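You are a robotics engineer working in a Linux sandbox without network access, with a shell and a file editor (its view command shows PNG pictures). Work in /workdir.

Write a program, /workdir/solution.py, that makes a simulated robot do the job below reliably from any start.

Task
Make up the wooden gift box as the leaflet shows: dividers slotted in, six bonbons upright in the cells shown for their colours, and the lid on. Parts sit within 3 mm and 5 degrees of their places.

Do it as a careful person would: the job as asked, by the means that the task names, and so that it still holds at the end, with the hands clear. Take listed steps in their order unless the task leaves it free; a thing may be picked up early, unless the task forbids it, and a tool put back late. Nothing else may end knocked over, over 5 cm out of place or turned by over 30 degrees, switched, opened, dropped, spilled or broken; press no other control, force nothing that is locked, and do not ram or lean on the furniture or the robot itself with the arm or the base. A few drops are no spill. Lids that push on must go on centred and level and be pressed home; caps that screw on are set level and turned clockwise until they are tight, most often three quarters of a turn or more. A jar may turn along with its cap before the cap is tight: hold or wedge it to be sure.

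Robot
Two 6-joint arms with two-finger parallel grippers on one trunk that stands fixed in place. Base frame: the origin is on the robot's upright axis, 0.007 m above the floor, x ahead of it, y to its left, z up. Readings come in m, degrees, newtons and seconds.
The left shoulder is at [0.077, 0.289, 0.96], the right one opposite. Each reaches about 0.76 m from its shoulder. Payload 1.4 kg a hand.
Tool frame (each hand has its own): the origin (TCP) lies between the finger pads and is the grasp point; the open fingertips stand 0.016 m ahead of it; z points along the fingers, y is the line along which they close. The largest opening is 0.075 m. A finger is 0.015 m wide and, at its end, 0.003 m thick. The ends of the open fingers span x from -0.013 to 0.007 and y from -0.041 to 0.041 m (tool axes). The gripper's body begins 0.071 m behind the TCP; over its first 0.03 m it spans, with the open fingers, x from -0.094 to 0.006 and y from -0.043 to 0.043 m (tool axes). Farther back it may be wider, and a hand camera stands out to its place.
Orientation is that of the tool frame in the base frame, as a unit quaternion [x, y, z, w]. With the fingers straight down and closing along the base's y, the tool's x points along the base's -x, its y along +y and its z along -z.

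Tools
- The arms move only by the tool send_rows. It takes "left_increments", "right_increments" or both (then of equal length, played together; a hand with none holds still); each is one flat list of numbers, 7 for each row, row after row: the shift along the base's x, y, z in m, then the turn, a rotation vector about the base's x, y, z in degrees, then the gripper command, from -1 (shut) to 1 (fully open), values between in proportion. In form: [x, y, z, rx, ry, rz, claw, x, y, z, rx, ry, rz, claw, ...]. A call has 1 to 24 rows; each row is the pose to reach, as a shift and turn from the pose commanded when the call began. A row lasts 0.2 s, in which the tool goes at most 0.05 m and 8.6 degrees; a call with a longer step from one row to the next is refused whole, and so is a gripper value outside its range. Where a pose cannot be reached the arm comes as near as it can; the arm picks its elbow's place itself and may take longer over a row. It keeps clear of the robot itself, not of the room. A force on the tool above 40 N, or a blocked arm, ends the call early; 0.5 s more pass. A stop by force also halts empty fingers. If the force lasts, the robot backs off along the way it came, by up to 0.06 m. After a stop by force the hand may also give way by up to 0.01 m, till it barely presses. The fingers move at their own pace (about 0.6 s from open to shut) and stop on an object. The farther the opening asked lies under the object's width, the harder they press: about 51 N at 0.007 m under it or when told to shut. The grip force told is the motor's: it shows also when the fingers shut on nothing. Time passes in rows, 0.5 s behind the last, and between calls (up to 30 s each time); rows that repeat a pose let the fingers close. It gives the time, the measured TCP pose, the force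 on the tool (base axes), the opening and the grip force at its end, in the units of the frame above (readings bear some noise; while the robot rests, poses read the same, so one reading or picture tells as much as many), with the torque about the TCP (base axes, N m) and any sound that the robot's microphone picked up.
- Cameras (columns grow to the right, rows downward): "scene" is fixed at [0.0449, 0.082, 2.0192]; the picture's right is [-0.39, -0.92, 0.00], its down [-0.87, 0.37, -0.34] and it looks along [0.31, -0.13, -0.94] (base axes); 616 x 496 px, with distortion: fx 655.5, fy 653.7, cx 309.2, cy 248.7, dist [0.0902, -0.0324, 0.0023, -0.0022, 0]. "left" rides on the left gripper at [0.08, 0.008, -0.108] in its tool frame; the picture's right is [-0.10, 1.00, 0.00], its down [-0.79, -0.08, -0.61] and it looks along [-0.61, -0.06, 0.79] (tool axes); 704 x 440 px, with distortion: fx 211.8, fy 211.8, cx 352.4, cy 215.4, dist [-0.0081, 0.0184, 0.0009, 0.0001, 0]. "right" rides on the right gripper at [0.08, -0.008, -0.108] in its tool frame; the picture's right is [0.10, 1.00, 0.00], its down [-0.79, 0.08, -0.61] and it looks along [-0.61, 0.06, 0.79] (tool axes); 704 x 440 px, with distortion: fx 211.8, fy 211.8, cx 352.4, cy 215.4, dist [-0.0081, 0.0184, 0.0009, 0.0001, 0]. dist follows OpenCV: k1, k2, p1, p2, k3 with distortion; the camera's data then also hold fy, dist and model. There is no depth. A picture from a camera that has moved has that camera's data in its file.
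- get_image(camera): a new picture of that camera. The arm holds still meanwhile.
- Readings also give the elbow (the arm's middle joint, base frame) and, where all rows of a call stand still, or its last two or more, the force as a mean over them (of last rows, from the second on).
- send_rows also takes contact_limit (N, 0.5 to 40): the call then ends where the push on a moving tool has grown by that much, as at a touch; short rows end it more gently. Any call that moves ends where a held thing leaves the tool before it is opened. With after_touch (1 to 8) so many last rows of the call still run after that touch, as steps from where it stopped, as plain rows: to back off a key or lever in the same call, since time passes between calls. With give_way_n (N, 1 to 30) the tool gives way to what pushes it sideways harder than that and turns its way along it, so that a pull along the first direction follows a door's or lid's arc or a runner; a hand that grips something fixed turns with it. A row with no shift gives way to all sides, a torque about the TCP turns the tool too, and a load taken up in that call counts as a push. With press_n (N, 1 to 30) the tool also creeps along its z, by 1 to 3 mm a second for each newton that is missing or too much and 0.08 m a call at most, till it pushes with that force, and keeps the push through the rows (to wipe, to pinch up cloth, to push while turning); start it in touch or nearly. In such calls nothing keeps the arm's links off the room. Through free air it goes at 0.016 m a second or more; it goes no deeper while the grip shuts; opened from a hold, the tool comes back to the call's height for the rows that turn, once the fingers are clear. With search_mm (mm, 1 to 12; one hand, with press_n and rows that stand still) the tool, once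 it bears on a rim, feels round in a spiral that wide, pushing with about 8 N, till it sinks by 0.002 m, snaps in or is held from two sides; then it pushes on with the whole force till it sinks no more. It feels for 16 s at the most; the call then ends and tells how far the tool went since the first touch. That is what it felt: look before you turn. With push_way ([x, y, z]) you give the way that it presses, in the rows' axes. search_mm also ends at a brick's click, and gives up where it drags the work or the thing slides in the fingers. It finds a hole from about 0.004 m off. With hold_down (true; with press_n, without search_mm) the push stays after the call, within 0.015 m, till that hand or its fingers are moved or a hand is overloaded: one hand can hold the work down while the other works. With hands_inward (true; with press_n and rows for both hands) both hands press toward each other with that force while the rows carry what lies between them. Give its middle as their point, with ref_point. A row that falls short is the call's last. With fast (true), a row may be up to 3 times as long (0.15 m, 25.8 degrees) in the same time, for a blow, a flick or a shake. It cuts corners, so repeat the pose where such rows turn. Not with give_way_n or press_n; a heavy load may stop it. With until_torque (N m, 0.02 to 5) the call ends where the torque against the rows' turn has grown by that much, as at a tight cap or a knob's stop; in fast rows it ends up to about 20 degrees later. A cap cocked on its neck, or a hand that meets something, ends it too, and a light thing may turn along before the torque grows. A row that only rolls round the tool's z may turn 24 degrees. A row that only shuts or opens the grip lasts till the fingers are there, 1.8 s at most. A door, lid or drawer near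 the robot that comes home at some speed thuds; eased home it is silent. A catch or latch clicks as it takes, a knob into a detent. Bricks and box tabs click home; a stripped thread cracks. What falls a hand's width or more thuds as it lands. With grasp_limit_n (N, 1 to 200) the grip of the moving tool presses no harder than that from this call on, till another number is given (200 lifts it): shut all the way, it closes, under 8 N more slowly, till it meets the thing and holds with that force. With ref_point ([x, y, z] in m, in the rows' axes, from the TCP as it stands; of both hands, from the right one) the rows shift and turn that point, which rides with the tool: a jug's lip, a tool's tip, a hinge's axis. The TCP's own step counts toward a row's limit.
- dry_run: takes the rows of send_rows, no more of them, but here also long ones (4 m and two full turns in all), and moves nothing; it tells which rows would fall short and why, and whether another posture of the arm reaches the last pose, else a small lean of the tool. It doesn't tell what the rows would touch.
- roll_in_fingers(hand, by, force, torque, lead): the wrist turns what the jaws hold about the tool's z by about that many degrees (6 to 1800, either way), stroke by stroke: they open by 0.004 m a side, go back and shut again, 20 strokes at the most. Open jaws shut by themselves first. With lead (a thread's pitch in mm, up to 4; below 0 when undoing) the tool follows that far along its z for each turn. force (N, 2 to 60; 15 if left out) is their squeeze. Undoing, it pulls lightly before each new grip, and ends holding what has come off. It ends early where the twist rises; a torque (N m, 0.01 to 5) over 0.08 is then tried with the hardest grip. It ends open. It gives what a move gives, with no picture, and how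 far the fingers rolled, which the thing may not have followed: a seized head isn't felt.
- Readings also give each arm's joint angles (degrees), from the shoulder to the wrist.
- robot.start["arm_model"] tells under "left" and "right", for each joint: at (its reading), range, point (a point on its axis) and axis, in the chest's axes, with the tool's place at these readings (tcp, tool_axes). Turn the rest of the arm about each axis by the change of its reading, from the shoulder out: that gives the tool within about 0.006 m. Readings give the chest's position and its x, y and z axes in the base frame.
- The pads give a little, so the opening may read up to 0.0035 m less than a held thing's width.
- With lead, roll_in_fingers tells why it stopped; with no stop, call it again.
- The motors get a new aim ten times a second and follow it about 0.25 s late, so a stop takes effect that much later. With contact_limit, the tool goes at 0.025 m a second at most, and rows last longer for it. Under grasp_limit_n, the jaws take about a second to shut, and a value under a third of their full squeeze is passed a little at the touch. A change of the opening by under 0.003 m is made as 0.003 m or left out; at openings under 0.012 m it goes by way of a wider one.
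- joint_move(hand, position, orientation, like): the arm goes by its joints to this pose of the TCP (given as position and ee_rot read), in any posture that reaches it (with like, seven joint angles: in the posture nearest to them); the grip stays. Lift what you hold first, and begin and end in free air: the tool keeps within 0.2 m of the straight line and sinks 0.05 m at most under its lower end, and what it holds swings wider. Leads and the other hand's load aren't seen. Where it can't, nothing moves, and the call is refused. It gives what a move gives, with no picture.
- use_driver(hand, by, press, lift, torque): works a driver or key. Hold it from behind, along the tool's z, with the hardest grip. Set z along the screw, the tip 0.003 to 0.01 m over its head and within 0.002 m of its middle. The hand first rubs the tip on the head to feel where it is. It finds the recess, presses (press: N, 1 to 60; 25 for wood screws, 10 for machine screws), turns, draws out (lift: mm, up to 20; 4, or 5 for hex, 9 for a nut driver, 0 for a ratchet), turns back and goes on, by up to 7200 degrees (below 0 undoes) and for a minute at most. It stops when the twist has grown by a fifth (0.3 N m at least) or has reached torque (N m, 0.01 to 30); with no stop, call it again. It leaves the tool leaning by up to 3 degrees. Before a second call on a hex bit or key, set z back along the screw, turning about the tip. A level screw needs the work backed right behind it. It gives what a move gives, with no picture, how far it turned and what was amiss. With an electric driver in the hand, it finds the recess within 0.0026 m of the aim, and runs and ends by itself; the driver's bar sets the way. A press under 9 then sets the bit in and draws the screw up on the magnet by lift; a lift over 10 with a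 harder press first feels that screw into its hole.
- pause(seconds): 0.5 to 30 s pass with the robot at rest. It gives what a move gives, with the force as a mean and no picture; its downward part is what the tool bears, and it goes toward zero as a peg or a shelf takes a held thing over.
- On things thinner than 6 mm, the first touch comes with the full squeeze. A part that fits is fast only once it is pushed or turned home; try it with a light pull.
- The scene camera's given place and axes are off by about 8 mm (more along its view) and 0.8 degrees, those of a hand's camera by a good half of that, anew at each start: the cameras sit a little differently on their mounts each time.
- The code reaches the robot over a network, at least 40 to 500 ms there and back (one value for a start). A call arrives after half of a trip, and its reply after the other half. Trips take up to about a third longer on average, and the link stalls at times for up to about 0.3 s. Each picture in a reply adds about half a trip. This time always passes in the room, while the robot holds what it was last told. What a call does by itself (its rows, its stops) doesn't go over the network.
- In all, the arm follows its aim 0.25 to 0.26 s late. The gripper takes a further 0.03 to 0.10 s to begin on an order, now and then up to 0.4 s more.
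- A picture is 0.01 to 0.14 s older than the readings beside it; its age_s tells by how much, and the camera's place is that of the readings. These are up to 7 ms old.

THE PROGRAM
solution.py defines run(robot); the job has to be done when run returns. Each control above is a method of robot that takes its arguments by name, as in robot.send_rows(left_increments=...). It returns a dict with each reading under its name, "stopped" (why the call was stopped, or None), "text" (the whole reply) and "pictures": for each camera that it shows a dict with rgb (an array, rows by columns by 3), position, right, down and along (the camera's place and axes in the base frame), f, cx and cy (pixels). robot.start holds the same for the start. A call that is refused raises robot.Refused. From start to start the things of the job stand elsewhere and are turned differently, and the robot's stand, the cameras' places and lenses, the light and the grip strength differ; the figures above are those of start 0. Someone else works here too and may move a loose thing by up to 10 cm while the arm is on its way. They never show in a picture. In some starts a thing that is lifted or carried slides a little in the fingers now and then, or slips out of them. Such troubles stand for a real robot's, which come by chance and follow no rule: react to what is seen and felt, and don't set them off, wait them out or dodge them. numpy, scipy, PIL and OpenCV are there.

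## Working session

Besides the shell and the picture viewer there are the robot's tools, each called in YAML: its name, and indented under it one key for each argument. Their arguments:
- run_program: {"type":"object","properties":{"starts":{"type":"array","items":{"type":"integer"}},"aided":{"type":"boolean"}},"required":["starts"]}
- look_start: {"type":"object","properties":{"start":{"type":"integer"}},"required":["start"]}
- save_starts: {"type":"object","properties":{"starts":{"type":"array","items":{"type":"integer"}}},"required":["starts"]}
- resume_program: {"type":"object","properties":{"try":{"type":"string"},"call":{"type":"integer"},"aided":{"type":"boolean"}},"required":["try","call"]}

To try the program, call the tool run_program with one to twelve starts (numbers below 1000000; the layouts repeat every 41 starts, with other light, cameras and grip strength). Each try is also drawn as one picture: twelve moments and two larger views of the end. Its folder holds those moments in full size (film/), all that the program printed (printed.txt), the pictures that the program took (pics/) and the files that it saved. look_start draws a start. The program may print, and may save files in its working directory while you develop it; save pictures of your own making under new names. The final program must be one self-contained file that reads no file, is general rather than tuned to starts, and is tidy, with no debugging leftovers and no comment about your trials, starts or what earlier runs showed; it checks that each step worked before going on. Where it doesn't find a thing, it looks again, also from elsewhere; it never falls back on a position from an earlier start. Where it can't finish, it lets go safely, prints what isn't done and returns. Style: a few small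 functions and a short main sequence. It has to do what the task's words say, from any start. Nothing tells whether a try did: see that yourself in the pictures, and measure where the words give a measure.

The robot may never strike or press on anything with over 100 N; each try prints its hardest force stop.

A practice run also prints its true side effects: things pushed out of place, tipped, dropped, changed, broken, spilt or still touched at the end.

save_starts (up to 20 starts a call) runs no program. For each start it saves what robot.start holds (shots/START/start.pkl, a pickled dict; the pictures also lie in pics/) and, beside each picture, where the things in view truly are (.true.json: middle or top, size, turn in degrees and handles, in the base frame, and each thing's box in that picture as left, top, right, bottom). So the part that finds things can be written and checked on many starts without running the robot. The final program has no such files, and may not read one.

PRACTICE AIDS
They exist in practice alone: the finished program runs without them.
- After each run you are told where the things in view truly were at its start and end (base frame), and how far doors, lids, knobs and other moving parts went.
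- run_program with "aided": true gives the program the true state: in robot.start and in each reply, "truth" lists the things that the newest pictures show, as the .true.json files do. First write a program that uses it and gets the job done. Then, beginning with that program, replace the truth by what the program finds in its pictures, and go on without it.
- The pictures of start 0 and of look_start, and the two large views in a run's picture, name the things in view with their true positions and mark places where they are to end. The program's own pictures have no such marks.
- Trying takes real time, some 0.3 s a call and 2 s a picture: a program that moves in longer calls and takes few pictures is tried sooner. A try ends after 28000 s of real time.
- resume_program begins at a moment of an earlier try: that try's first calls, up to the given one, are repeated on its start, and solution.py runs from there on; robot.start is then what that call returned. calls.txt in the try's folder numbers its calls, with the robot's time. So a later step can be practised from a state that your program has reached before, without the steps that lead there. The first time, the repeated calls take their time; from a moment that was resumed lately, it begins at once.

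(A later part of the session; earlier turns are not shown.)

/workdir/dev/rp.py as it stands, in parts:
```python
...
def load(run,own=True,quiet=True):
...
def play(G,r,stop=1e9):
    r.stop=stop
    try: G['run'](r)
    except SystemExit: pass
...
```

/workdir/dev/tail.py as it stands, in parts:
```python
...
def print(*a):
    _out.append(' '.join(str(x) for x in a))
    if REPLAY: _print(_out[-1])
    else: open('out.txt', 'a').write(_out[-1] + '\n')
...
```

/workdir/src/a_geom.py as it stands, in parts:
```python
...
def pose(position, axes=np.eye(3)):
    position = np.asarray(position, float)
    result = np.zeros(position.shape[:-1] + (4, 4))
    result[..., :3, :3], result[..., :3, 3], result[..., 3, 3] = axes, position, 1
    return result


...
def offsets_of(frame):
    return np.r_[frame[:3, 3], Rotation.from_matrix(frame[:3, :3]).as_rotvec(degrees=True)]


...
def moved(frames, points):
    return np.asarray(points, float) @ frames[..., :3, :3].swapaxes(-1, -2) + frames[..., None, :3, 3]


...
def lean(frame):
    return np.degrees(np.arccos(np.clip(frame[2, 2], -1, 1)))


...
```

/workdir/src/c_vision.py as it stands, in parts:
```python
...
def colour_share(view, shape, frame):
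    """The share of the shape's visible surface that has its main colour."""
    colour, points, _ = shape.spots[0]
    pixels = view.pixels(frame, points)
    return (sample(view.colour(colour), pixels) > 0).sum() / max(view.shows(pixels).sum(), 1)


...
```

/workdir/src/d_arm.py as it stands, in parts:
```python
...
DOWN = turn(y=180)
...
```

run_program:
  starts: [5,20,7,25,0,11]
  aided: true

```text
start 5: the program ran to its end; ended at 453 s after 191 calls; force stops 0; side effects: none; picture: runs/014_start5/film.png
truly, at the start (base frame, m): wooden gift box middle [0.311, 0.053, 0.766], turned -44.0 degrees; long divider middle [0.338, 0.277, 0.767], turned -18.0 degrees; short divider middle [0.326, 0.239, 0.767], turned -18.0 degrees; short divider middle [0.313, 0.201, 0.767], turned -18.0 degrees; brown bonbon middle [0.31, -0.164, 0.763], turned 97.0 degrees; purple bonbon middle [0.368, -0.157, 0.763], turned 97.0 degrees; green bonbon middle [0.375, -0.214, 0.763], turned 97.0 degrees; orange bonbon middle [0.425, -0.149, 0.763], turned 97.0 degrees; pink bonbon middle [0.432, -0.207, 0.763], turned 97.0 degrees; white bonbon middle [0.49, -0.199, 0.763], turned 97.0 degrees; gift box lid middle [0.493, 0.142, 0.76], turned 110.0 degrees; yellow bonbon middle [0.317, -0.221, 0.763], turned 97.0 degrees; slat rack middle [0.326, 0.239, 0.755], turned -108.0 degrees; bonbon dish middle [0.4, -0.182, 0.75], turned -83.0 degrees; blue bonbon middle [0.483, -0.142, 0.763], turned 97.0 degrees
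truly, at the end (base frame, m): wooden gift box middle [0.315, 0.06, 0.766], turned -44.0 degrees; long divider middle [0.315, 0.06, 0.76], turned -44.0 degrees; short divider middle [0.331, 0.044, 0.76], turned -134.0 degrees; short divider middle [0.3, 0.075, 0.76], turned -134.0 degrees; brown bonbon middle [0.311, -0.164, 0.763], turned 97.0 degrees; purple bonbon middle [0.368, -0.157, 0.763], turned 97.0 degrees; green bonbon middle [0.268, 0.075, 0.764], turned -128.0 degrees; orange bonbon middle [0.425, -0.149, 0.763], turned 97.0 degrees; pink bonbon middle [0.433, -0.207, 0.763], turned 97.0 degrees; white bonbon middle [0.49, -0.199, 0.763], turned 97.0 degrees; gift box lid middle [0.493, 0.142, 0.76], turned 110.0 degrees; price rail middle [0.569, 0.586, 0.772], turned 2.0 degrees; cross brace middle [0.568, 0.632, 0.778], turned 2.0 degrees; header sign middle [0.566, 0.678, 0.791], turned 2.0 degrees; board rack middle [0.566, 0.678, 0.758], turned -88.0 degrees; stepped side middle [0.567, 0.724, 0.832], turned 2.0 degrees

Trying again: the brown bonbon is not where it was
Trying again: the brown bonbon is not where it was
^^^^^^^^^^^^
  File "solution.py", line 1064, in persist
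    raise Impossible("a step went wrong too often")
<run_path>.Impossible: a step went wrong too often

END calls 191 pics 66 t 453.2 cpu 22

start 20: the program ran to its end; ended at 238 s after 157 calls; force stops 0; side effects: gift long is still touched; picture: runs/014_start20/film.png
truly, at the start (base frame, m): wooden gift box middle [0.475, 0.004, 0.756], turned 104.0 degrees; long divider middle [0.372, 0.235, 0.757], turned -3.0 degrees; short divider middle [0.37, 0.195, 0.757], turned -3.0 degrees; short divider middle [0.368, 0.155, 0.757], turned -3.0 degrees; brown bonbon middle [0.289, -0.163, 0.753], turned 98.0 degrees; purple bonbon middle [0.347, -0.155, 0.753], turned 98.0 degrees; green bonbon middle [0.355, -0.212, 0.753], turned 98.0 degrees; orange bonbon middle [0.404, -0.147, 0.753], turned 98.0 degrees; pink bonbon middle [0.412, -0.204, 0.753], turned 98.0 degrees; white bonbon middle [0.47, -0.196, 0.753], turned 98.0 degrees; gift box lid middle [0.512, 0.187, 0.75], turned -100.0 degrees; yellow bonbon middle [0.297, -0.22, 0.753], turned 98.0 degrees; bonbon dish middle [0.379, -0.18, 0.74], turned -82.0 degrees; blue bonbon middle [0.461, -0.139, 0.753], turned 98.0 degrees; slat rack middle [0.37, 0.195, 0.745], turned -93.0 degrees
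truly, at the end (base frame, m): wooden gift box middle [0.474, 0.019, 0.756], turned 103.0 degrees; long divider middle [0.473, 0.019, 0.795], turned -76.0 degrees; short divider middle [0.37, 0.197, 0.757], turned -3.0 degrees; short divider middle [0.368, 0.157, 0.757], turned -3.0 degrees; brown bonbon middle [0.289, -0.163, 0.753], turned 98.0 degrees; purple bonbon middle [0.347, -0.155, 0.753], turned 98.0 degrees; green bonbon middle [0.355, -0.212, 0.753], turned 98.0 degrees; orange bonbon middle [0.404, -0.147, 0.753], turned 98.0 degrees; pink bonbon middle [0.412, -0.204, 0.753], turned 98.0 degrees; white bonbon middle [0.47, -0.196, 0.753], turned 98.0 degrees; gift box lid middle [0.512, 0.187, 0.75], turned -100.0 degrees; blue bonbon middle [0.461, -0.139, 0.753], turned 98.0 degrees; slat rack middle [0.37, 0.197, 0.745], turned -93.0 degrees; bonbon dish middle [0.379, -0.18, 0.74], turned -82.0 degrees; gift box leaflet middle [0.738, 0.072, 0.869], turned -87.0 degrees; yellow bonbon middle [0.297, -0.22, 0.753], turned 98.0 degrees
t
Trying again: the long divider is caught
Trying again: the hand does not come into line with the box
^^^^^^^^^^^^
  File "solution.py", line 1064, in persist
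    raise Impossible("a step went wrong too often")
<run_path>.Impossible: a step went wrong too often

END calls 157 pics 67 t 238.1 cpu 23

start 7: the program ran to its end; ended at 356 s after 236 calls; force stops 0; side effects: bonbon matcha broken; picture: runs/014_start7/film.png
truly, at the start (base frame, m): wooden gift box middle [0.538, 0.07, 0.761], turned -147.0 degrees; long divider middle [0.348, 0.242, 0.762], turned 28.0 degrees; short divider middle [0.367, 0.206, 0.762], turned 28.0 degrees; short divider middle [0.386, 0.171, 0.762], turned 28.0 degrees; brown bonbon middle [0.328, -0.072, 0.758], turned 83.0 degrees; purple bonbon middle [0.386, -0.079, 0.758], turned 83.0 degrees; green bonbon middle [0.379, -0.136, 0.758], turned 83.0 degrees; orange bonbon middle [0.444, -0.086, 0.758], turned 83.0 degrees; pink bonbon middle [0.436, -0.144, 0.758], turned 83.0 degrees; white bonbon middle [0.494, -0.151, 0.758], turned 83.0 degrees; gift box lid middle [0.575, 0.323, 0.755], turned 81.0 degrees; yellow bonbon middle [0.321, -0.129, 0.758], turned 83.0 degrees; slat rack middle [0.367, 0.206, 0.75], turned -62.0 degrees; bonbon dish middle [0.411, -0.111, 0.745], turned -97.0 degrees; blue bonbon middle [0.501, -0.094, 0.758], turned 83.0 degrees
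truly, at the end (base frame, m): wooden gift box middle [0.522, 0.109, 0.761], turned -157.0 degrees; long divider middle [0.522, 0.109, 0.755], turned 23.0 degrees; short divider middle [0.501, 0.1, 0.755], turned -67.0 degrees; short divider middle [0.542, 0.117, 0.755], turned -66.0 degrees; brown bonbon middle [0.328, -0.072, 0.758], turned 83.0 degrees; purple bonbon middle [0.386, -0.079, 0.758], turned 83.0 degrees; green bonbon middle [0.084, 0.196, 0.059], turned -108.0 degrees; orange bonbon middle [0.444, -0.086, 0.758], turned 83.0 degrees; pink bonbon middle [0.436, -0.144, 0.758], turned 83.0 degrees; white bonbon middle [0.494, -0.151, 0.758], turned 83.0 degrees; gift box lid middle [0.575, 0.323, 0.755], turned 81.0 degrees; slat rack middle [0.367, 0.206, 0.75], turned -61.0 degrees; bonbon dish middle [0.411, -0.111, 0.745], turned -97.0 degrees; blue bonbon middle [0.501, -0.094, 0.758], turned 83.0 degrees; yellow bonbon middle [0.321, -0.129, 0.758], turned 83.0 degrees; gift box leaflet middle [0.777, 0.011, 0.874], turned -107.0 degrees
h the box
Trying again: the box is not where it was
Trying again: the green bonbon is not where it was
^^^^^^^^^^^^
  File "solution.py", line 1064, in persist
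    raise Impossible("a step went wrong too often")
<run_path>.Impossible: a step went wrong too often

END calls 236 pics 96 t 356.1 cpu 32

start 25: the program ran to its end; ended at 581 s after 365 calls; force stops 0; side effects: bonbon matcha broken; picture: runs/014_start25/film.png
truly, at the start (base frame, m): wooden gift box middle [0.558, 0.009, 0.763], turned -7.0 degrees; long divider middle [0.34, 0.176, 0.764], turned -19.0 degrees; short divider middle [0.327, 0.138, 0.764], turned -19.0 degrees; short divider middle [0.314, 0.1, 0.764], turned -19.0 degrees; brown bonbon middle [0.418, -0.139, 0.759], turned 84.0 degrees; purple bonbon middle [0.476, -0.145, 0.759], turned 84.0 degrees; green bonbon middle [0.47, -0.202, 0.759], turned 84.0 degrees; orange bonbon middle [0.534, -0.15, 0.759], turned 84.0 degrees; pink bonbon middle [0.528, -0.208, 0.759], turned 84.0 degrees; white bonbon middle [0.586, -0.214, 0.759], turned 84.0 degrees; gift box lid middle [0.567, 0.193, 0.757], turned -91.0 degrees; slat rack middle [0.327, 0.138, 0.752], turned -109.0 degrees; yellow bonbon middle [0.412, -0.197, 0.759], turned 84.0 degrees; bonbon dish middle [0.502, -0.176, 0.747], turned -96.0 degrees
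truly, at the end (base frame, m): wooden gift box middle [0.481, -0.006, 0.763], turned -57.0 degrees; long divider middle [0.481, -0.006, 0.757], turned -57.0 degrees; short divider middle [0.469, 0.013, 0.757], turned 33.0 degrees; short divider middle [0.493, -0.025, 0.757], turned 31.0 degrees; brown bonbon middle [0.501, 0.006, 0.76], turned 120.0 degrees; purple bonbon middle [0.476, -0.145, 0.759], turned 84.0 degrees; green bonbon middle [0.517, -0.031, 0.762], turned 125.0 degrees; orange bonbon middle [0.488, -0.053, 0.76], turned 119.0 degrees; pink bonbon middle [0.476, 0.044, 0.76], turned 115.0 degrees; white bonbon middle [0.463, -0.018, 0.76], turned 119.0 degrees; gift box lid middle [0.567, 0.193, 0.757], turned -91.0 degrees; bonbon dish middle [0.502, -0.176, 0.747], turned -96.0 degrees; yellow bonbon middle [0.412, -0.197, 0.759], turned 84.0 degrees; blue bonbon middle [0.591, -0.156, 0.759], turned 84.0 degrees; slat rack middle [0.328, 0.138, 0.752], turned -109.0 degrees; gift box leaflet middle [0.781, 0.024, 0.876], turned -98.0 degrees
nto line with the purple bonbon
Trying again: the hand does not come into line with the purple bonbon
^^^^^^^^^^^^
  File "solution.py", line 1064, in persist
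    raise Impossible("a step went wrong too often")
<run_path>.Impossible: a step went wrong too often

END calls 365 pics 139 t 580.7 cpu 32

start 0: the program ran to its end; ended at 447 s after 302 calls; force stops 0; side effects: none; picture: runs/014_start0/film.png
truly, at the start (base frame, m): wooden gift box middle [0.464, -0.067, 0.753], turned 153.0 degrees; long divider middle [0.394, 0.139, 0.754], turned -24.0 degrees; short divider middle [0.378, 0.102, 0.754], turned -24.0 degrees; short divider middle [0.361, 0.066, 0.754], turned -24.0 degrees; brown bonbon middle [0.396, -0.198, 0.75], turned 80.0 degrees; purple bonbon middle [0.454, -0.208, 0.75], turned 80.0 degrees; green bonbon middle [0.444, -0.265, 0.75], turned 80.0 degrees; orange bonbon middle [0.511, -0.218, 0.75], turned 80.0 degrees; pink bonbon middle [0.501, -0.275, 0.75], turned 80.0 degrees; white bonbon middle [0.558, -0.285, 0.75], turned 80.0 degrees; gift box lid middle [0.656, 0.077, 0.747], turned -96.0 degrees; yellow bonbon middle [0.387, -0.256, 0.75], turned 80.0 degrees; slat rack middle [0.378, 0.102, 0.742], turned -114.0 degrees; bonbon dish middle [0.477, -0.242, 0.737], turned -100.0 degrees; blue bonbon middle [0.568, -0.228, 0.75], turned 80.0 degrees
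truly, at the end (base frame, m): wooden gift box middle [0.407, -0.088, 0.753], turned 167.0 degrees; gift box lid middle [0.408, -0.088, 0.781], turned 167.0 degrees; yellow bonbon middle [0.387, -0.256, 0.75], turned 80.0 degrees; bonbon dish middle [0.477, -0.242, 0.737], turned -100.0 degrees; slat rack middle [0.378, 0.102, 0.742], turned -114.0 degrees; blue bonbon middle [0.568, -0.228, 0.75], turned 80.0 degrees; gift box leaflet middle [0.843, -0.018, 0.866], turned -87.0 degrees
END calls 302 pics 117 t 446.7 cpu 28

start 11: the program ran to its end; ended at 163 s after 64 calls; force stops 0; side effects: none; picture: runs/014_start11/film.png
truly, at the start (base frame, m): wooden gift box middle [0.669, -0.022, 0.752], turned 8.0 degrees; long divider middle [0.547, 0.15, 0.753], turned -28.0 degrees; short divider middle [0.528, 0.115, 0.753], turned -28.0 degrees; short divider middle [0.51, 0.079, 0.753], turned -28.0 degrees; brown bonbon middle [0.403, -0.236, 0.749], turned 96.0 degrees; purple bonbon middle [0.461, -0.23, 0.749], turned 96.0 degrees; green bonbon middle [0.467, -0.288, 0.749], turned 96.0 degrees; orange bonbon middle [0.519, -0.224, 0.749], turned 96.0 degrees; pink bonbon middle [0.525, -0.281, 0.749], turned 96.0 degrees; white bonbon middle [0.583, -0.275, 0.749], turned 96.0 degrees; gift box lid middle [0.493, -0.068, 0.746], turned -102.0 degrees; yellow bonbon middle [0.41, -0.294, 0.749], turned 96.0 degrees; bonbon dish middle [0.493, -0.256, 0.736], turned -84.0 degrees; blue bonbon middle [0.576, -0.217, 0.749], turned 96.0 degrees; slat rack middle [0.528, 0.115, 0.741], turned -118.0 degrees
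truly, at the end (base frame, m): wooden gift box middle [0.422, 0.095, 0.754], turned 91.0 degrees; long divider middle [0.547, 0.15, 0.753], turned -28.0 degrees; short divider middle [0.468, 0.159, 0.734], turned -33.0 degrees; short divider middle [0.447, 0.117, 0.734], turned -24.0 degrees; brown bonbon middle [0.403, -0.236, 0.749], turned 96.0 degrees; purple bonbon middle [0.461, -0.23, 0.749], turned 96.0 degrees; green bonbon middle [0.467, -0.288, 0.749], turned 96.0 degrees; orange bonbon middle [0.519, -0.224, 0.749], turned 96.0 degrees; pink bonbon middle [0.525, -0.281, 0.749], turned 96.0 degrees; white bonbon middle [0.583, -0.275, 0.749], turned 96.0 degrees; gift box lid middle [0.493, -0.068, 0.746], turned -102.0 degrees; yellow bonbon middle [0.41, -0.294, 0.749], turned 96.0 degrees; bonbon dish middle [0.493, -0.256, 0.736], turned -84.0 degrees; blue bonbon middle [0.576, -0.217, 0.749], turned 96.0 degrees; slat rack middle [0.528, 0.115, 0.741], turned -118.0 degrees
Trying again: the long divider is not where it was
  File "solution.py", line 823, in locate
    raise Impossible(f"the {thing.name} is nowhere to be seen")
<run_path>.Impossible: the rack is nowhere to be seen

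END calls 64 pics 25 t 162.8 cpu 16
```

```bash
cd /workdir && dev/o 014_start0 | sed -n '/green/,$p' | grep -v 'bonbon \[.*q .* F \[' | cut -c1-130 | awk '/SEAT/{l=$0; next} {if(l)print l; l=""; print}' | tail -62
```

```text
 PICK #126 green bonbon right at [438.4 -273.1 749.7] tilt 20 yaw 6 to yaw 76
 #139 [-0.9 -3.2 50.0 -0.5 -0.3 -0.7] T[1.4 -2.9 48.5] 0 q 0.97 0.69 slid [0.7 0.3 -0.0] F0 w27.1
 #141 [-1.1 0.4 23.1 3.8 2.2 0.2] T[1.7 0.3 20.5] 4 q 0.90 0.86 slid [0.8 0.9 2.1] F0 w27.1
 #143 [-1.2 1.7 18.7 4.2 0.5 -0.0] T[1.5 1.2 16.5] 5 q 0.90 0.85 slid [0.8 0.9 2.1] F-1 w27.1
 #145 [-0.3 0.7 19.7 3.9 0.4 -0.2] T[2.7 0.5 17.5] 4 q 0.92 0.84 slid [0.8 0.9 2.1] F-2 w27.1
 #147 [0.3 -0.7 3.1 3.9 0.2 -0.1] T[2.9 -0.5 1.5] 4 q 0.87 0.48 slid [0.8 0.9 2.1] F1 w27.1
 #149 [0.4 -0.5 2.5 3.8 0.0 -0.1] T[2.9 -0.5 0.5] 3 q 0.88 0.38 slid [0.8 0.9 2.1] F3 w27.1
 SEAT green bonbon [4.2 -2.3 0.0 0.0 0.0 0.0] 0.95 T[2.8 -2.9 0.5] 0
 PICK #153 brown bonbon right at [398.1 -208.0 735.5] tilt 20 yaw 6 to yaw -15
 #164 [-0.9 4.0 48.7 0.8 -0.1 0.4] T[0.5 4.0 50.5] 1 q 0.98 0.98 slid [-0.5 -0.2 0.3] F0 w26.8
 #166 [-0.9 0.1 22.1 -4.0 -0.0 -0.1] T[1.2 1.1 23.5] 4 q 0.98 0.95 slid [-0.5 -0.2 0.3] F0 w26.8
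 #168 [-1.0 0.1 2.7 -4.1 0.0 -0.1] T[1.2 1.1 3.5] 4 q 0.98 0.96 slid [-0.5 -0.2 0.3] F1 w26.8
 #170 [-1.0 0.0 1.5 -4.1 0.1 -0.1] T[1.2 1.1 2.5] 4 q 0.98 0.87 slid [-0.5 -0.2 0.3] F0 w26.8
 #172 [-0.9 0.2 1.5 -4.1 0.0 -0.1] T[1.2 1.1 2.5] 4 q 0.98 0.96 slid [-0.5 -0.2 0.3] F0 w26.8
 SEAT brown bonbon [1.8 0.5 0.0 0.0 0.0 -0.0] 0.74 T[0.2 0.9 0.5] 0
 PICK #176 pink bonbon right at [495.7 -286.4 745.8] tilt 20 yaw -6 to yaw -16
 #186 [1.6 0.8 48.8 0.0 0.1 0.3] T[3.1 1.3 47.5] 0 q 1.00 0.75 slid [0.3 -0.6 0.0] F0 w27.2
 #188 [-2.4 -0.8 21.5 -3.8 0.2 0.4] T[-0.8 0.4 20.5] 4 q 1.00 0.80 slid [0.3 -0.6 0.0] F0 w27.2
 #190 [-0.2 1.2 21.2 -3.6 0.0 0.3] T[0.7 2.8 20.5] 4 q 1.00 0.54 slid [0.3 -0.6 0.0] F1 w27.2
 #192 [0.1 0.8 1.7 -4.1 0.3 0.1] T[0.9 1.8 0.5] 3 q 1.00 0.72 slid [0.3 -0.6 0.0] F3 w27.3
 SEAT pink bonbon [1.8 1.3 0.0 -0.0 -0.0 0.0] 0.96 T[0.9 1.8 0.5] 0
 PICK #196 orange bonbon right at [504.4 -229.2 750.2] tilt 20 yaw 6 to yaw 74
 #209 [-4.1 -3.1 49.6 -0.4 0.7 -1.0] T[-1.8 -3.2 48.5] 1 q 0.96 0.70 slid [0.1 -0.8 0.1] F0 w27.3
 #211 [-0.5 1.3 22.2 3.5 0.5 0.0] T[1.3 0.7 21.5] 4 q 0.96 0.65 slid [0.1 -0.8 0.1] F1 w27.3
 #213 [-0.3 -0.3 21.1 3.8 0.2 -0.2] T[1.8 -1.2 20.5] 4 q 0.95 0.67 slid [0.1 -0.8 0.1] F1 w27.3
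 #215 [0.3 -0.9 1.9 3.9 0.2 -0.2] T[1.8 -1.2 0.5] 3 q 0.95 0.79 slid [0.1 -0.8 0.1] F2 w27.3
 SEAT orange bonbon [2.9 -1.3 0.0 0.0 -0.0 0.0] 0.93 T[2.8 -1.0 0.5] 0
 PICK #219 white bonbon right at [551.1 -297.4 746.3] tilt 20 yaw 6 to yaw 75
 #233 [-2.1 -1.0 49.0 -0.1 5.7 -0.6] T[1.6 -1.2 49.5] 2 q 0.96 0.85 slid [-0.2 1.6 5.8] F0 w26.9
 #235 [-0.2 2.1 21.2 -0.2 0.3 -0.1] T[1.8 1.9 21.5] 7 q 0.91 0.71 slid [-0.2 1.6 5.8] F0 w26.9
 #237 [0.7 -0.8 21.0 -0.3 0.1 -0.2] T[2.5 -1.0 21.5] 7 q 0.91 0.73 slid [-0.2 1.6 5.8] F0 w26.9
 #239 [0.2 -0.2 3.6 -0.2 -0.3 -0.2] T[2.3 -0.0 2.5] 7 q 0.88 1.00 slid [0.0 3.2 5.4] F1 w26.9
 #241 [0.4 -0.0 2.5 -0.3 -0.4 -0.2] T[2.3 -0.0 1.5] 6 q 0.89 1.00 slid [0.0 3.2 5.4] F2 w26.9
 SEAT white bonbon [3.1 0.1 0.0 0.0 -0.0 -0.0] 0.92 T[3.3 0.2 0.5] 0
 PICK #245 purple bonbon right at [451.7 -218.6 746.8] tilt 20 yaw 6 to yaw -16
 #258 [-1.2 2.6 47.8 0.9 6.6 0.5] T[1.7 3.5 47.5] 1 q 0.99 0.79 slid [-0.1 -0.7 6.7] F-1 w27.1
 #260 [-2.1 -3.2 19.0 3.7 0.6 -0.1] T[-0.7 -3.3 19.5] 7 q 1.00 0.56 slid [-0.1 -0.7 6.7] F0 w27.1
 #262 [0.9 0.5 22.0 4.2 0.2 0.0] T[2.4 0.6 21.5] 8 q 1.00 0.74 slid [-0.1 -0.7 6.7] F0 w27.1
 #264 [-0.1 0.0 4.7 4.0 -0.7 0.1] T[1.5 0.3 3.5] 8 q 1.00 0.80 slid [0.1 0.7 6.0] F0 w27.1
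 #266 [-0.4 0.7 2.2 3.9 -0.5 0.1] T[1.2 1.3 0.5] 3 q 1.00 0.78 slid [0.1 0.7 6.0] F1 w27.1
 SEAT purple bonbon [2.4 -0.7 0.0 0.0 -0.0 -0.0] 0.85 T[0.9 -0.7 0.5] 0
 PICK #270 lid left at [660.8 63.0 739.2] tilt 40 yaw -7 to yaw -106
 #275 lid [3.5 -4.7 17.7 -1.0 -0.2 0.2] q 0.87 F [-2 1 0] z 4.1
 #278 lid [2.2 -1.9 -2.3 -0.2 -0.0 -0.1] q 0.86 F [3 -2 1] z 4.8
 #280 lid [0.2 -0.2 -0.4 -0.1 -0.1 0.2] q 0.86 F [-4 2 0] z 4.7
 #285 [-9.1 -3.7 18.9 -2.4 -0.7 0.1] T[-8.5 -3.0 19.5] 3 q 0.99 0.79 slid [-0.3 -1.4 0.6] F0 w46.7
 #287 [-1.4 -6.9 23.4 3.9 -3.5 -0.1] T[5.8 1.3 17.5] 5 q 0.87 0.83 slid [-0.3 -1.4 0.6] F-1 w46.7
 #289 [8.9 9.3 13.6 4.2 -3.7 0.4] T[8.4 8.1 14.5] 6 q 0.95 0.84 slid [-0.3 -1.4 0.6] F-1 w46.7
 #291 [3.5 5.9 20.8 4.5 -3.4 0.2] T[3.2 3.8 21.5] 6 q 0.92 0.81 slid [-0.3 -1.4 0.6] F0 w46.7
 #293 [1.9 2.6 20.9 5.1 -3.3 0.5] T[1.7 1.4 21.5] 6 q 0.95 0.81 slid [-0.3 -1.4 0.6] F-1 w46.7
 #295 [1.6 2.1 13.6 5.1 -3.5 0.3] T[0.7 1.2 13.5] 6 q 0.93 0.83 slid [-0.3 -1.4 0.6] F0 w46.7
 #297 [-0.6 -0.6 2.3 0.5 -0.8 0.0] T[-1.0 -0.2 2.5] 1 q 0.99 0.79 slid [-0.3 -1.4 0.6] F1 w46.7
 #299 [-0.6 -0.4 1.4 0.6 -0.1 0.0] T[-1.0 -0.2 1.5] 0 q 0.99 0.74 slid [-0.3 -1.4 0.6] F5 w46.7
 SEAT lid [-0.9 -0.6 2.9 0.6 0.3 0.3] 0.89 T[-1.0 -0.2 1.5] 0
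END calls 302 pics 117 t 446.7 cpu 28
```

```bash
cd /workdir && dev/o 014_start20 | head -24 | cut -c1-130; echo; dev/o 014_start11 | cut -c1-150| head -12
```

```text
 SURVEY #22 table 726.5 [array([0.3, 1.3, 0.4, -0.8, -1.2, 0.7]), array([-0.2, 0.9, 0.6, -0.1, -1.5, 1.7])] missing []
 PLACE [473.2 0.1 726.2 0.0 0.0 103.2] -> None
 PICK #22 long divider left at [371.3 230.9 739.1] tilt 20 yaw -3 to yaw -77
 #26 long divider [1.0 -3.0 22.8 -0.0 -0.1 0.2] q 0.98 F [0 0 1] z 13.9
 #29 long divider [0.5 1.2 0.6 0.2 0.1 0.3] q 0.81 F [0 0 1] z 14.0
 #34 [-1.5 1.9 49.1 0.7 0.2 0.8] T[-1.5 2.4 50.0] 0 q 0.99 0.78 slid [-0.3 -0.4 -0.2] F1 w2.0
 #36 [2.5 -3.6 41.8 -0.6 -4.3 0.1] T[1.2 -3.4 42.0] 4 q 0.99 0.74 slid [-0.3 -0.4 -0.2] F0 w2.0
 #38 [0.7 -1.1 45.7 -0.3 -4.6 0.3] T[-0.2 -1.0 46.0] 4 q 0.98 0.81 slid [-0.3 -0.4 -0.2] F-1 w2.0
 #40 [2.3 0.7 47.9 0.0 -4.9 0.3] T[1.2 0.7 48.0] 5 q 0.99 0.80 slid [-0.3 -0.4 -0.2] F0 w2.0
 #42 [1.8 0.2 47.3 -0.0 -4.8 0.3] T[0.2 1.0 48.0] 5 q 0.99 0.81 slid [-0.3 -0.4 -0.2] F0 w2.0
 #44 [1.1 0.9 36.6 -0.2 -4.7 0.4] T[0.2 1.0 37.0] 5 q 0.99 0.70 slid [-0.3 -0.4 -0.2] F0 w2.0
 #46 [0.7 1.8 31.1 0.2 -3.1 1.3] T[0.4 1.9 32.0] 1 q 0.98 0.78 slid [-0.3 -0.4 -0.2] F4 w2.0
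 #48 [0.2 1.7 16.5 -0.8 -2.1 0.3] T[1.4 1.7 18.0] 15 q 1.00 0.65 slid [-0.3 -1.4 -3.1] F22 w2.0
Trying again: the long divider is caught
 BACK #48
 #52 [-0.6 1.2 45.3 0.3 0.1 -0.7] T[0.2 1.0 47.0] 13 q 0.99 0.77 slid [-0.3 -1.4 -3.1] F-1 w2.0
 #54 [-0.1 -1.4 41.6 -0.3 -4.3 -0.3] T[0.7 -1.2 43.0] 18 q 0.98 0.73 slid [-0.3 -1.4 -3.1] F1 w2.0
 #56 [1.5 0.1 45.0 0.0 -4.7 -0.1] T[1.9 -0.4 46.0] 18 q 0.99 0.73 slid [-0.3 -1.4 -3.1] F0 w2.0
 #58 [2.2 0.8 37.2 0.0 -4.7 -0.1] T[2.2 0.5 39.0] 18 q 0.99 0.74 slid [-0.3 -1.4 -3.1] F1 w2.0
 #60 [1.7 2.6 30.1 0.3 -0.7 -0.0] T[2.6 2.5 31.0] 14 q 0.98 0.69 slid [-0.3 -1.4 -3.1] F0 w2.0
 #62 [1.7 1.5 16.3 -0.2 -1.1 -0.4] T[3.4 1.3 18.0] 15 q 0.99 0.83 slid [-0.3 -1.5 -3.7] F21 w2.0
Trying again: the long divider is caught
 BACK #62
 #66 [-0.3 -1.7 45.0 -0.2 0.1 -0.5] T[0.7 -1.2 46.0] 14 q 0.99 0.83 slid [-0.3 -1.5 -3.7] F0 w2.0

 SURVEY #22 table 726.4 [array([-0.9, 0.5, -0.2, -1.5, -0.5, -4.4]), array([-0.7, 0.4, 0.4, 0.8, -1.4, -4.7])] missing []
 PLACE [668.6 -38.1 727.3 0.0 0.0 6.9] -> [420.0 80.0 726.4 0.0 0.0 90.0]
 PICK #22 box right at [668.6 -38.1 727.3] tilt 40 yaw 7 to yaw 7
 #25 box [-4.5 1.2 23.2 -0.1 0.1 0.0] q 0.95 F [1 0 1] z 3.4
 #28 box [-1.4 -0.5 -1.5 -0.3 0.1 -0.3] q 0.93 F [2 1 1] z 3.8
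 #37 box [-5.6 4.4 36.1 0.9 0.8 0.1] q 0.97 F [0 1 -2] z 6.4
 PICK #37 long divider left at [550.2 136.4 738.0] tilt 20 yaw -29 to yaw -90
Trying again: the long divider is not where it was
 BACK #42
<run_path>.Impossible: the rack is nowhere to be seen
END calls 64 pics 25 t 162.8 cpu 16
```

```bash
cd /workdir && RAW=1 V='(1,(100,0,604,300),3)' python3 dev/rp.py 014_start11 28 33 37 && cp tmp/a.png tmp/b.png && V='(1.5,(184,0,520,250),3)' python3 dev/rp.py 014_start20 44 46 52 && cp tmp/a.png tmp/c.png && V='(1.5,(184,0,520,250),3)' python3 dev/rp.py 014_start0 287 299 302 && python3 -c "
import cv2,numpy as np
cv2.imwrite('tmp/a.png',np.vstack([cv2.imread('tmp/%s.png'%c) for c in 'bca']))"; dev/o 014_start7 | sed -n '/PICK.*green/,$p' | head -24 | cut -c1-130; echo; dev/o 014_start25 | sed -n '/PICK.*green/,/SEAT/p' | cut -c1-130
```

```text
 PICK #107 green bonbon left at [376.1 -135.9 741.5] tilt 20 yaw -14 to yaw -56
 #110 green bonbon [-1.8 4.1 26.0 0.2 0.5 -0.2] q 1.00 F [-2 3 0] z 8.1
 #113 green bonbon [0.1 0.0 3.3 -0.1 0.1 0.3] q 0.95 F [1 -1 1] z 6.6
 #115 green bonbon [-0.3 0.3 0.2 -0.1 0.2 -0.1] q 0.97 F [0 0 0] z 6.4
 #119 [0.2 0.2 49.9 0.4 6.6 0.3] T[4.4 0.4 48.5] 0 q 0.99 0.83 slid [0.3 1.0 6.7] F0 w27.1
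 #121 [-1.3 -0.4 17.2 3.9 0.4 0.3] T[1.1 -1.0 14.5] 7 q 0.94 0.96 slid [0.5 2.3 6.4] F-1 w27.1
 #123 [-0.7 0.1 19.6 4.1 0.3 0.3] T[1.6 -0.2 17.5] 7 q 0.93 0.96 slid [0.5 2.3 6.4] F-1 w27.1
 #125 [0.9 0.8 5.3 4.0 -0.0 0.2] T[3.0 0.1 3.5] 8 q 0.88 0.88 slid [0.5 2.3 6.4] F1 w27.1
 #127 [1.4 0.9 3.5 4.1 -0.2 0.2] T[4.4 0.4 1.5] 5 q 0.85 0.64 slid [0.5 2.3 6.4] F1 w27.1
 #129 [2.3 1.0 2.7 4.1 -0.4 0.2] T[4.4 0.4 0.5] 3 q 0.85 0.82 slid [0.5 2.3 6.4] F5 w26.9
 #131 [2.5 0.9 2.2 4.3 -0.7 0.2] T[4.4 0.4 0.5] 2 q 0.85 0.82 slid [0.5 2.3 6.4] F5 w26.9
 #133 [2.3 1.0 2.2 4.8 -1.2 0.5] T[4.4 0.4 0.5] 1 q 0.85 0.85 slid [0.5 2.3 6.4] F5 w26.9
 #135 [2.0 0.7 2.1 4.8 -1.3 0.2] T[4.4 0.4 0.5] 1 q 0.84 0.75 slid [0.5 2.3 6.4] F2 w27.1
 #137 [2.0 0.6 1.5 4.8 -1.4 0.1] T[4.4 0.4 0.5] 0 q 0.85 0.78 slid [0.5 2.3 6.4] F2 w27.1
Trying again: the hand does not come into line with the box
 BACK #137
 #141 [-5.0 -1.3 45.6 0.7 8.1 -0.5] T[-1.2 -0.7 45.5] 5 q 0.97 0.86 slid [0.4 1.7 14.4] F0 w27.1
 #143 [-5.1 -2.0 13.9 3.9 0.4 0.1] T[-3.1 -1.8 14.5] 5 q 0.84 0.93 slid [0.4 1.7 14.4] F-1 w27.1
 #145 [-1.7 0.6 20.1 4.2 0.2 0.2] T[0.8 0.4 19.5] 6 q 0.87 0.93 slid [0.4 1.7 14.4] F0 w27.1
 #147 [1.2 0.9 5.0 4.0 -0.3 0.1] T[3.8 -0.5 4.5] 6 q 0.78 0.93 slid [0.4 1.7 14.4] F2 w26.9
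 #149 [2.4 0.5 3.8 4.2 -0.7 0.2] T[5.2 -0.2 3.5] 6 q 0.75 0.00 slid [0.4 1.7 14.4] F2 w26.9
 #151 [3.8 0.1 2.7 4.3 -1.2 0.1] T[6.0 -0.8 2.5] 7 q 0.77 0.00 slid [0.4 1.7 14.4] F3 w26.9
 #153 [4.0 0.1 2.8 4.4 -1.6 0.2] T[6.0 -0.8 2.5] 6 q 0.72 0.00 slid [0.4 1.7 14.4] F1 w27.1
 #155 [4.1 0.3 2.6 4.5 -1.6 0.3] T[6.6 0.1 2.5] 6 q 0.77 0.00 slid [0.4 1.7 14.4] F2 w26.9

 PICK #190 green bonbon right at [457.9 -201.9 747.7] tilt 20 yaw -3 to yaw 32
 #193 green bonbon [-4.5 4.1 28.0 0.1 -0.0 0.3] q 1.00 F [0 0 0] z 6.3
Trying again: the green bonbon is not where it was
 BACK #196
 PICK #201 green bonbon right at [462.2 -202.4 742.2] tilt 20 yaw -3 to yaw 32
 #204 green bonbon [0.4 6.0 21.6 -0.2 0.0 0.7] q 1.00 F [0 0 0] z 5.9
 #207 green bonbon [-0.5 1.2 1.6 -0.1 0.2 -0.3] q 0.92 F [0 1 1] z 5.0
 #209 green bonbon [-1.0 0.1 -0.5 -0.2 0.2 -0.5] q 0.92 F [0 0 1] z 5.5
 #213 [-1.4 -2.5 49.3 -0.1 8.2 -0.6] T[2.3 -2.9 49.5] 1 q 0.99 0.69 slid [-0.7 -0.6 8.5] F0 w24.3
 #215 [-2.2 0.1 18.8 -3.5 -0.8 -0.0] T[-0.1 0.9 18.5] 8 q 0.95 0.68 slid [-0.6 0.2 7.2] F-1 w24.3
 #217 [-1.1 -0.1 3.7 -3.8 -0.0 -0.1] T[0.8 0.4 2.5] 7 q 0.93 0.74 slid [-0.6 0.2 7.2] F0 w24.3
 #219 [-0.1 -0.2 2.0 -3.8 -0.1 -0.1] T[2.1 0.7 1.5] 5 q 0.93 0.90 slid [-0.6 0.2 7.2] F1 w24.3
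 SEAT green bonbon None
```

View /workdir/tmp/a.png

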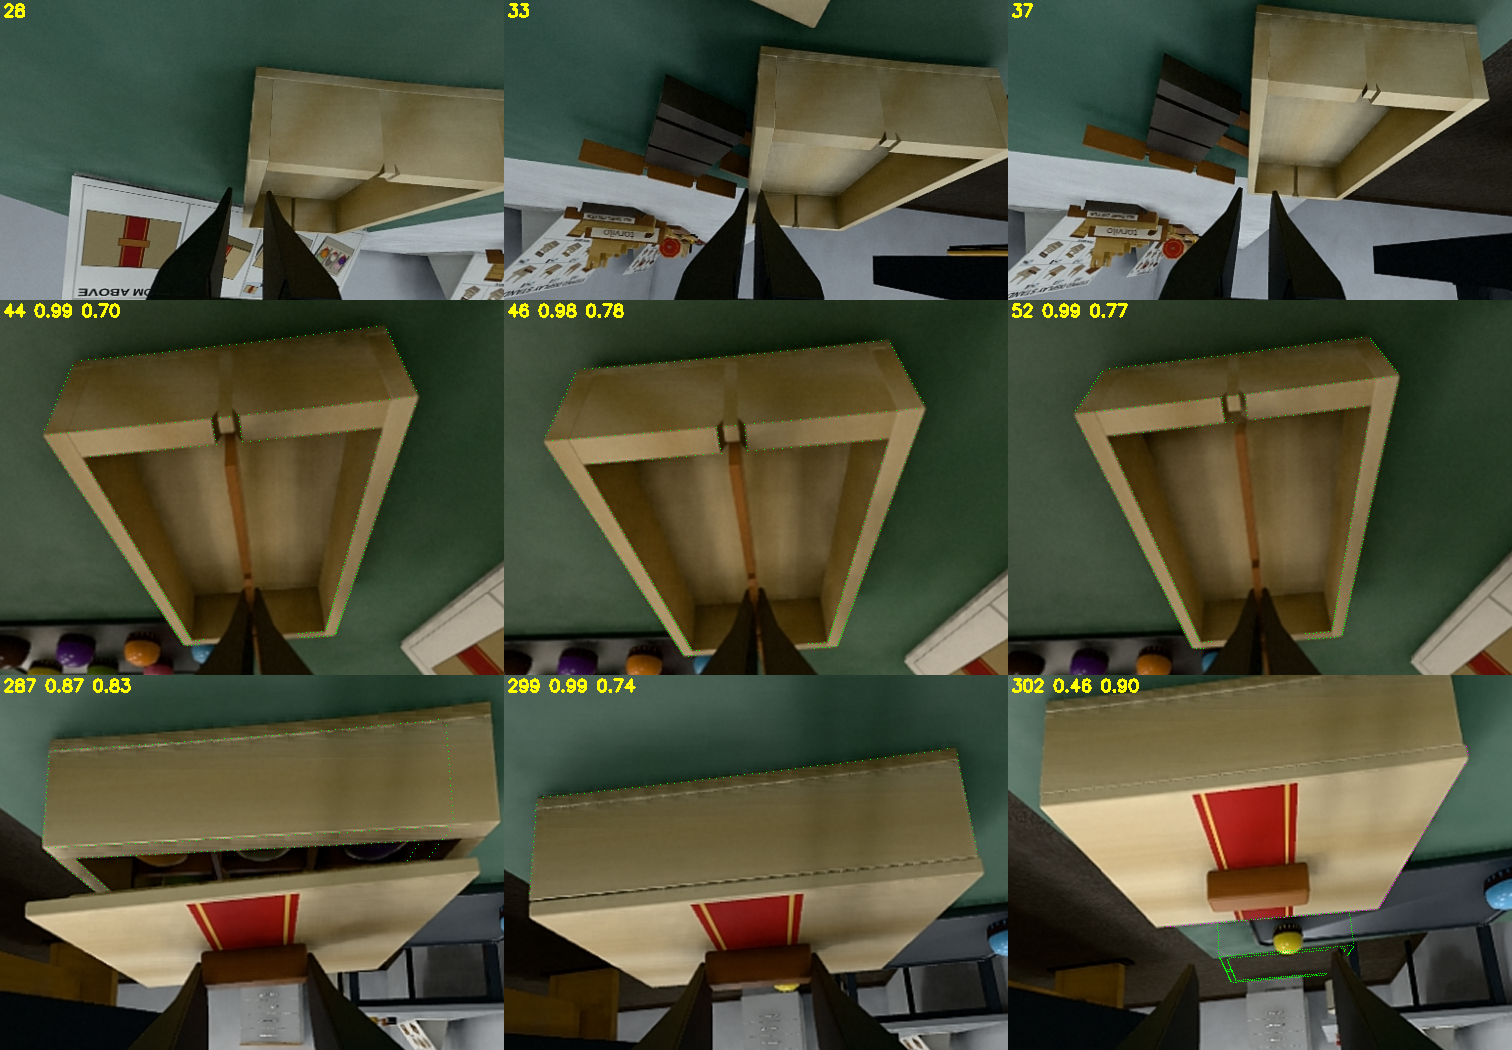

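```bash
cd /workdir && dev/o 014_start5 | sed -n '/PICK.*brown/,$p' | head -7 | cut -c1-130; dev/o 014_start25 | sed -n '/PICK.*purple/,$p' | head -7 | cut -c1-130; dev/o 014_start25 | grep -B2 Trying | head -24| cut -c1-130; V='(1.5,(184,0,520,250),3)' python3 dev/rp.py 014_start25 193 196 207 && cp tmp/a.png tmp/b.png && V='(1.5,(184,30,520,280),3)' python3 dev/rp.py 014_start7 123 131 153 && python3 -c "
import cv2,numpy as np
cv2.imwrite('tmp/a.png',np.vstack([cv2.imread('tmp/%s.png'%c) for c in 'ba']))"
```

```text
 PICK #122 brown bonbon right at [313.8 -161.5 744.5] tilt 15 yaw 4 to yaw 47
 #126 brown bonbon [1.6 2.5 21.9 -0.1 0.3 0.0] q 0.85 F [0 0 2] z 9.8
Trying again: the brown bonbon is not where it was
 BACK #129
 PICK #130 brown bonbon left at [604.6 525.2 756.5] tilt 30 yaw 19 to yaw -43
Trying again: the brown bonbon is not where it was
 BACK #134
 PICK #309 purple bonbon right at [465.9 -145.4 745.7] tilt 20 yaw -3 to yaw 33
 #312 purple bonbon [-4.0 4.6 25.3 0.0 0.4 0.4] q 1.00 F [1 0 0] z 5.9
 #315 purple bonbon [-7.1 0.5 7.9 -0.2 -0.2 -0.5] q 0.89 F [0 -1 1] z -1.1
Trying again: the hand does not come into line with the purple bonbon
 BACK #315
 PICK #316 purple bonbon right at [475.0 -149.9 738.4] tilt 20 yaw -3 to yaw 33
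 #319 purple bonbon [5.6 -0.9 18.1 0.1 0.6 -0.7] q 1.00 F [0 0 0] z 5.6
 #64 [0.3 -0.4 44.7 -0.0 -5.0 0.1] T[-0.5 -0.9 45.0] 5 q 0.99 0.75 slid [-0.6 -1.4 -0.1] F0 w2.0
 #66 [0.4 -0.2 34.5 0.0 -5.0 0.0] T[-0.5 -0.9 35.0] 5 q 0.98 0.72 slid [-0.6 -1.4 -0.1] F1 w2.0
Trying again: the box is not where it was
--
 #86 [1.4 0.3 37.5 0.0 -4.8 0.2] T[0.0 -0.0 38.] 5 q 0.99 0.77 slid [-0.6 -1.4 -0.1] F1 w2.0
 #88 [2.1 1.0 32.7 -0.1 -1.2 0.4] T[1.9 1.2 33.0] 2 q 0.99 0.78 slid [-0.6 -1.4 -0.1] F2 w2.0
Trying again: the long divider is caught
--
 #100 [2.1 1.0 38.1 0.0 -5.0 0.1] T[1.1 1.7 39.0] 5 q 0.99 0.76 slid [-0.6 -1.4 -0.1] F1 w2.0
 #102 [2.2 0.9 32.5 0.1 -1.2 0.3] T[1.4 0.3 33.0] 2 q 0.99 0.76 slid [-0.6 -1.4 -0.1] F3 w2.0
Trying again: the long divider is caught
--
 #114 [1.0 0.7 36.9 0.1 -5.1 0.3] T[-0.8 0.5 37.0] 6 q 0.99 0.71 slid [-0.6 -1.4 -0.1] F1 w2.0
 #116 [2.4 1.2 32.6 0.2 -1.1 0.6] T[1.9 1.2 33.0] 2 q 0.99 0.76 slid [-0.6 -1.4 -0.1] F3 w2.0
Trying again: the long divider is caught
--
 PICK #190 green bonbon right at [457.9 -201.9 747.7] tilt 20 yaw -3 to yaw 32
 #193 green bonbon [-4.5 4.1 28.0 0.1 -0.0 0.3] q 1.00 F [0 0 0] z 6.3
Trying again: the green bonbon is not where it was
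--
 #312 purple bonbon [-4.0 4.6 25.3 0.0 0.4 0.4] q 1.00 F [1 0 0] z 5.9
 #315 purple bonbon [-7.1 0.5 7.9 -0.2 -0.2 -0.5] q 0.89 F [0 -1 1] z -1.1
Trying again: the hand does not come into line with the purple bonbon
--
```

View /workdir/tmp/a.png

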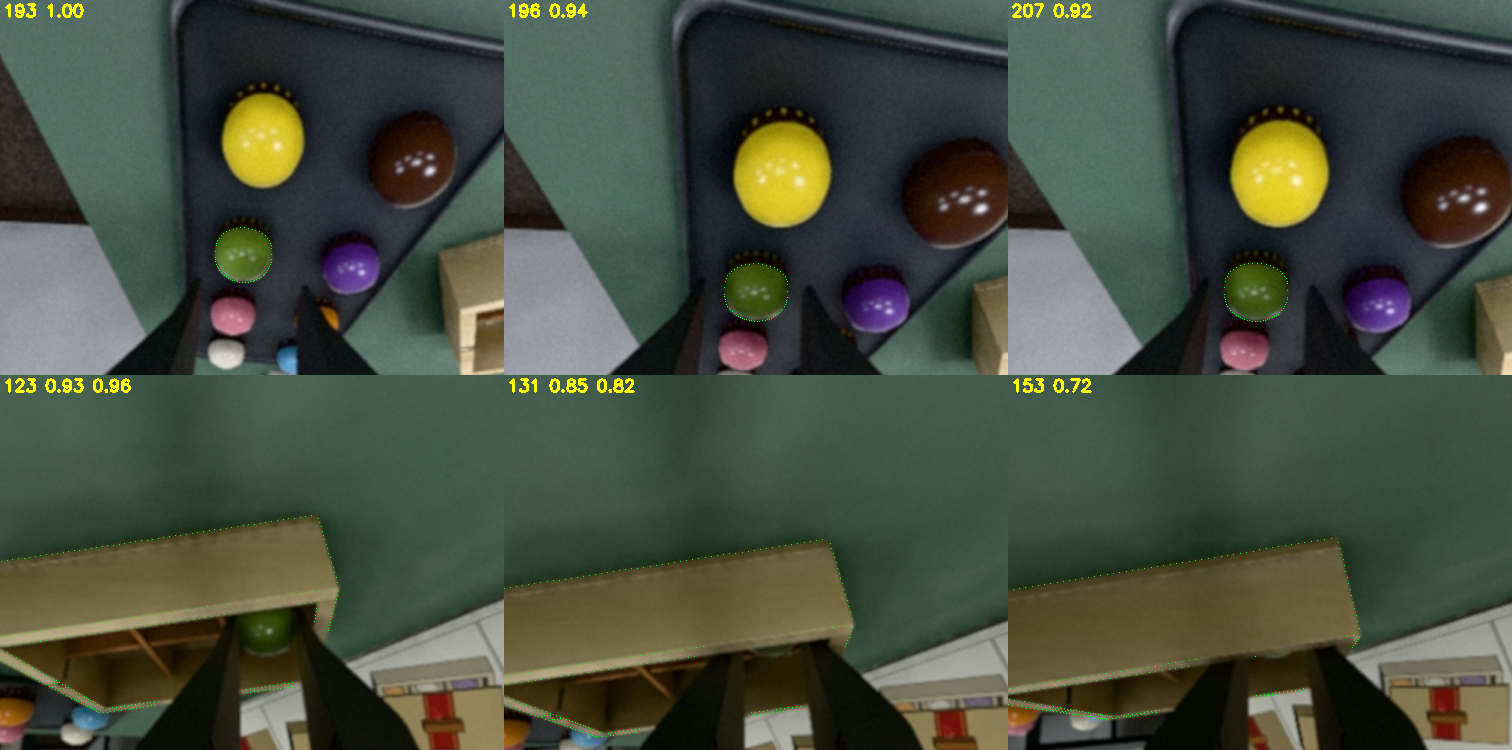

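```bash
cd /workdir/dev && cat > t27.py <<'E'
import rp,numpy as np
from u import *
G,r=rp.load('014_start25');rp.play(G,r,318)
for n in (193,196,315):
    v,*F=G['FITS'][n];print(n,[(offsets_of(T).round(1).tolist(),round(float(q),2),round(float(colour_share(v,s,T)),2)) for s,T,q in F][:7])
for i in list(range(209,213))+[219]:
    n,k,o=r.log[i]
    if n=='send_rows': print(i+1,o['t'],o['right_gripper_width'],o['right_grip_force'],k.get('grasp_limit_n'))
print([(i+1,o['right_gripper_width'],o['right_grip_force'],round(o['t']-r.log[i-2][2]['t'],1)) for i,(n,k,o) in enumerate(r.log) if k.get('grasp_limit_n')==4 and k['right_increments'][-1]==-1])
G,r=rp.load('014_start7');P={}
def rec(res,b,h,g): P[G['REC'].n]=inv(b.box.pose@G['_Q']['seat'])@h.tool
G['_wrap']('observe',after=rec);rp.play(G,r,156)
for n in (125,127,131,137,147,153):
    a,b=moved(P[n],[(6,0,16),(6,0,-30)]);print(n,'tip',a,'at rim',a+(b-a)*(35-a[2])/(b[2]-a[2]),'tilt %.1f'%lean(P[n]@DOWN))
E
python3 t27.py; grep -B3 -A3 'TEXT' ../runs/014_start7/out.txt | cut -c1-200 | head -20
```

```text
Trying again: the box is not where it was
 BACK #226
 PICK #232 green bonbon left at [399.1 139.8 731.1] tilt 20 yaw 0 to yaw 23
   #233 TEXT ["left joints allow a turn about the tool's z of: [160.0, -80.0]", 'heard: thud, thud, thud']
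Trying again: the green bonbon is not where it was
 BACK #235
Traceback (most recent call last):bash:  3842 Killed                     python3 t27.py
```

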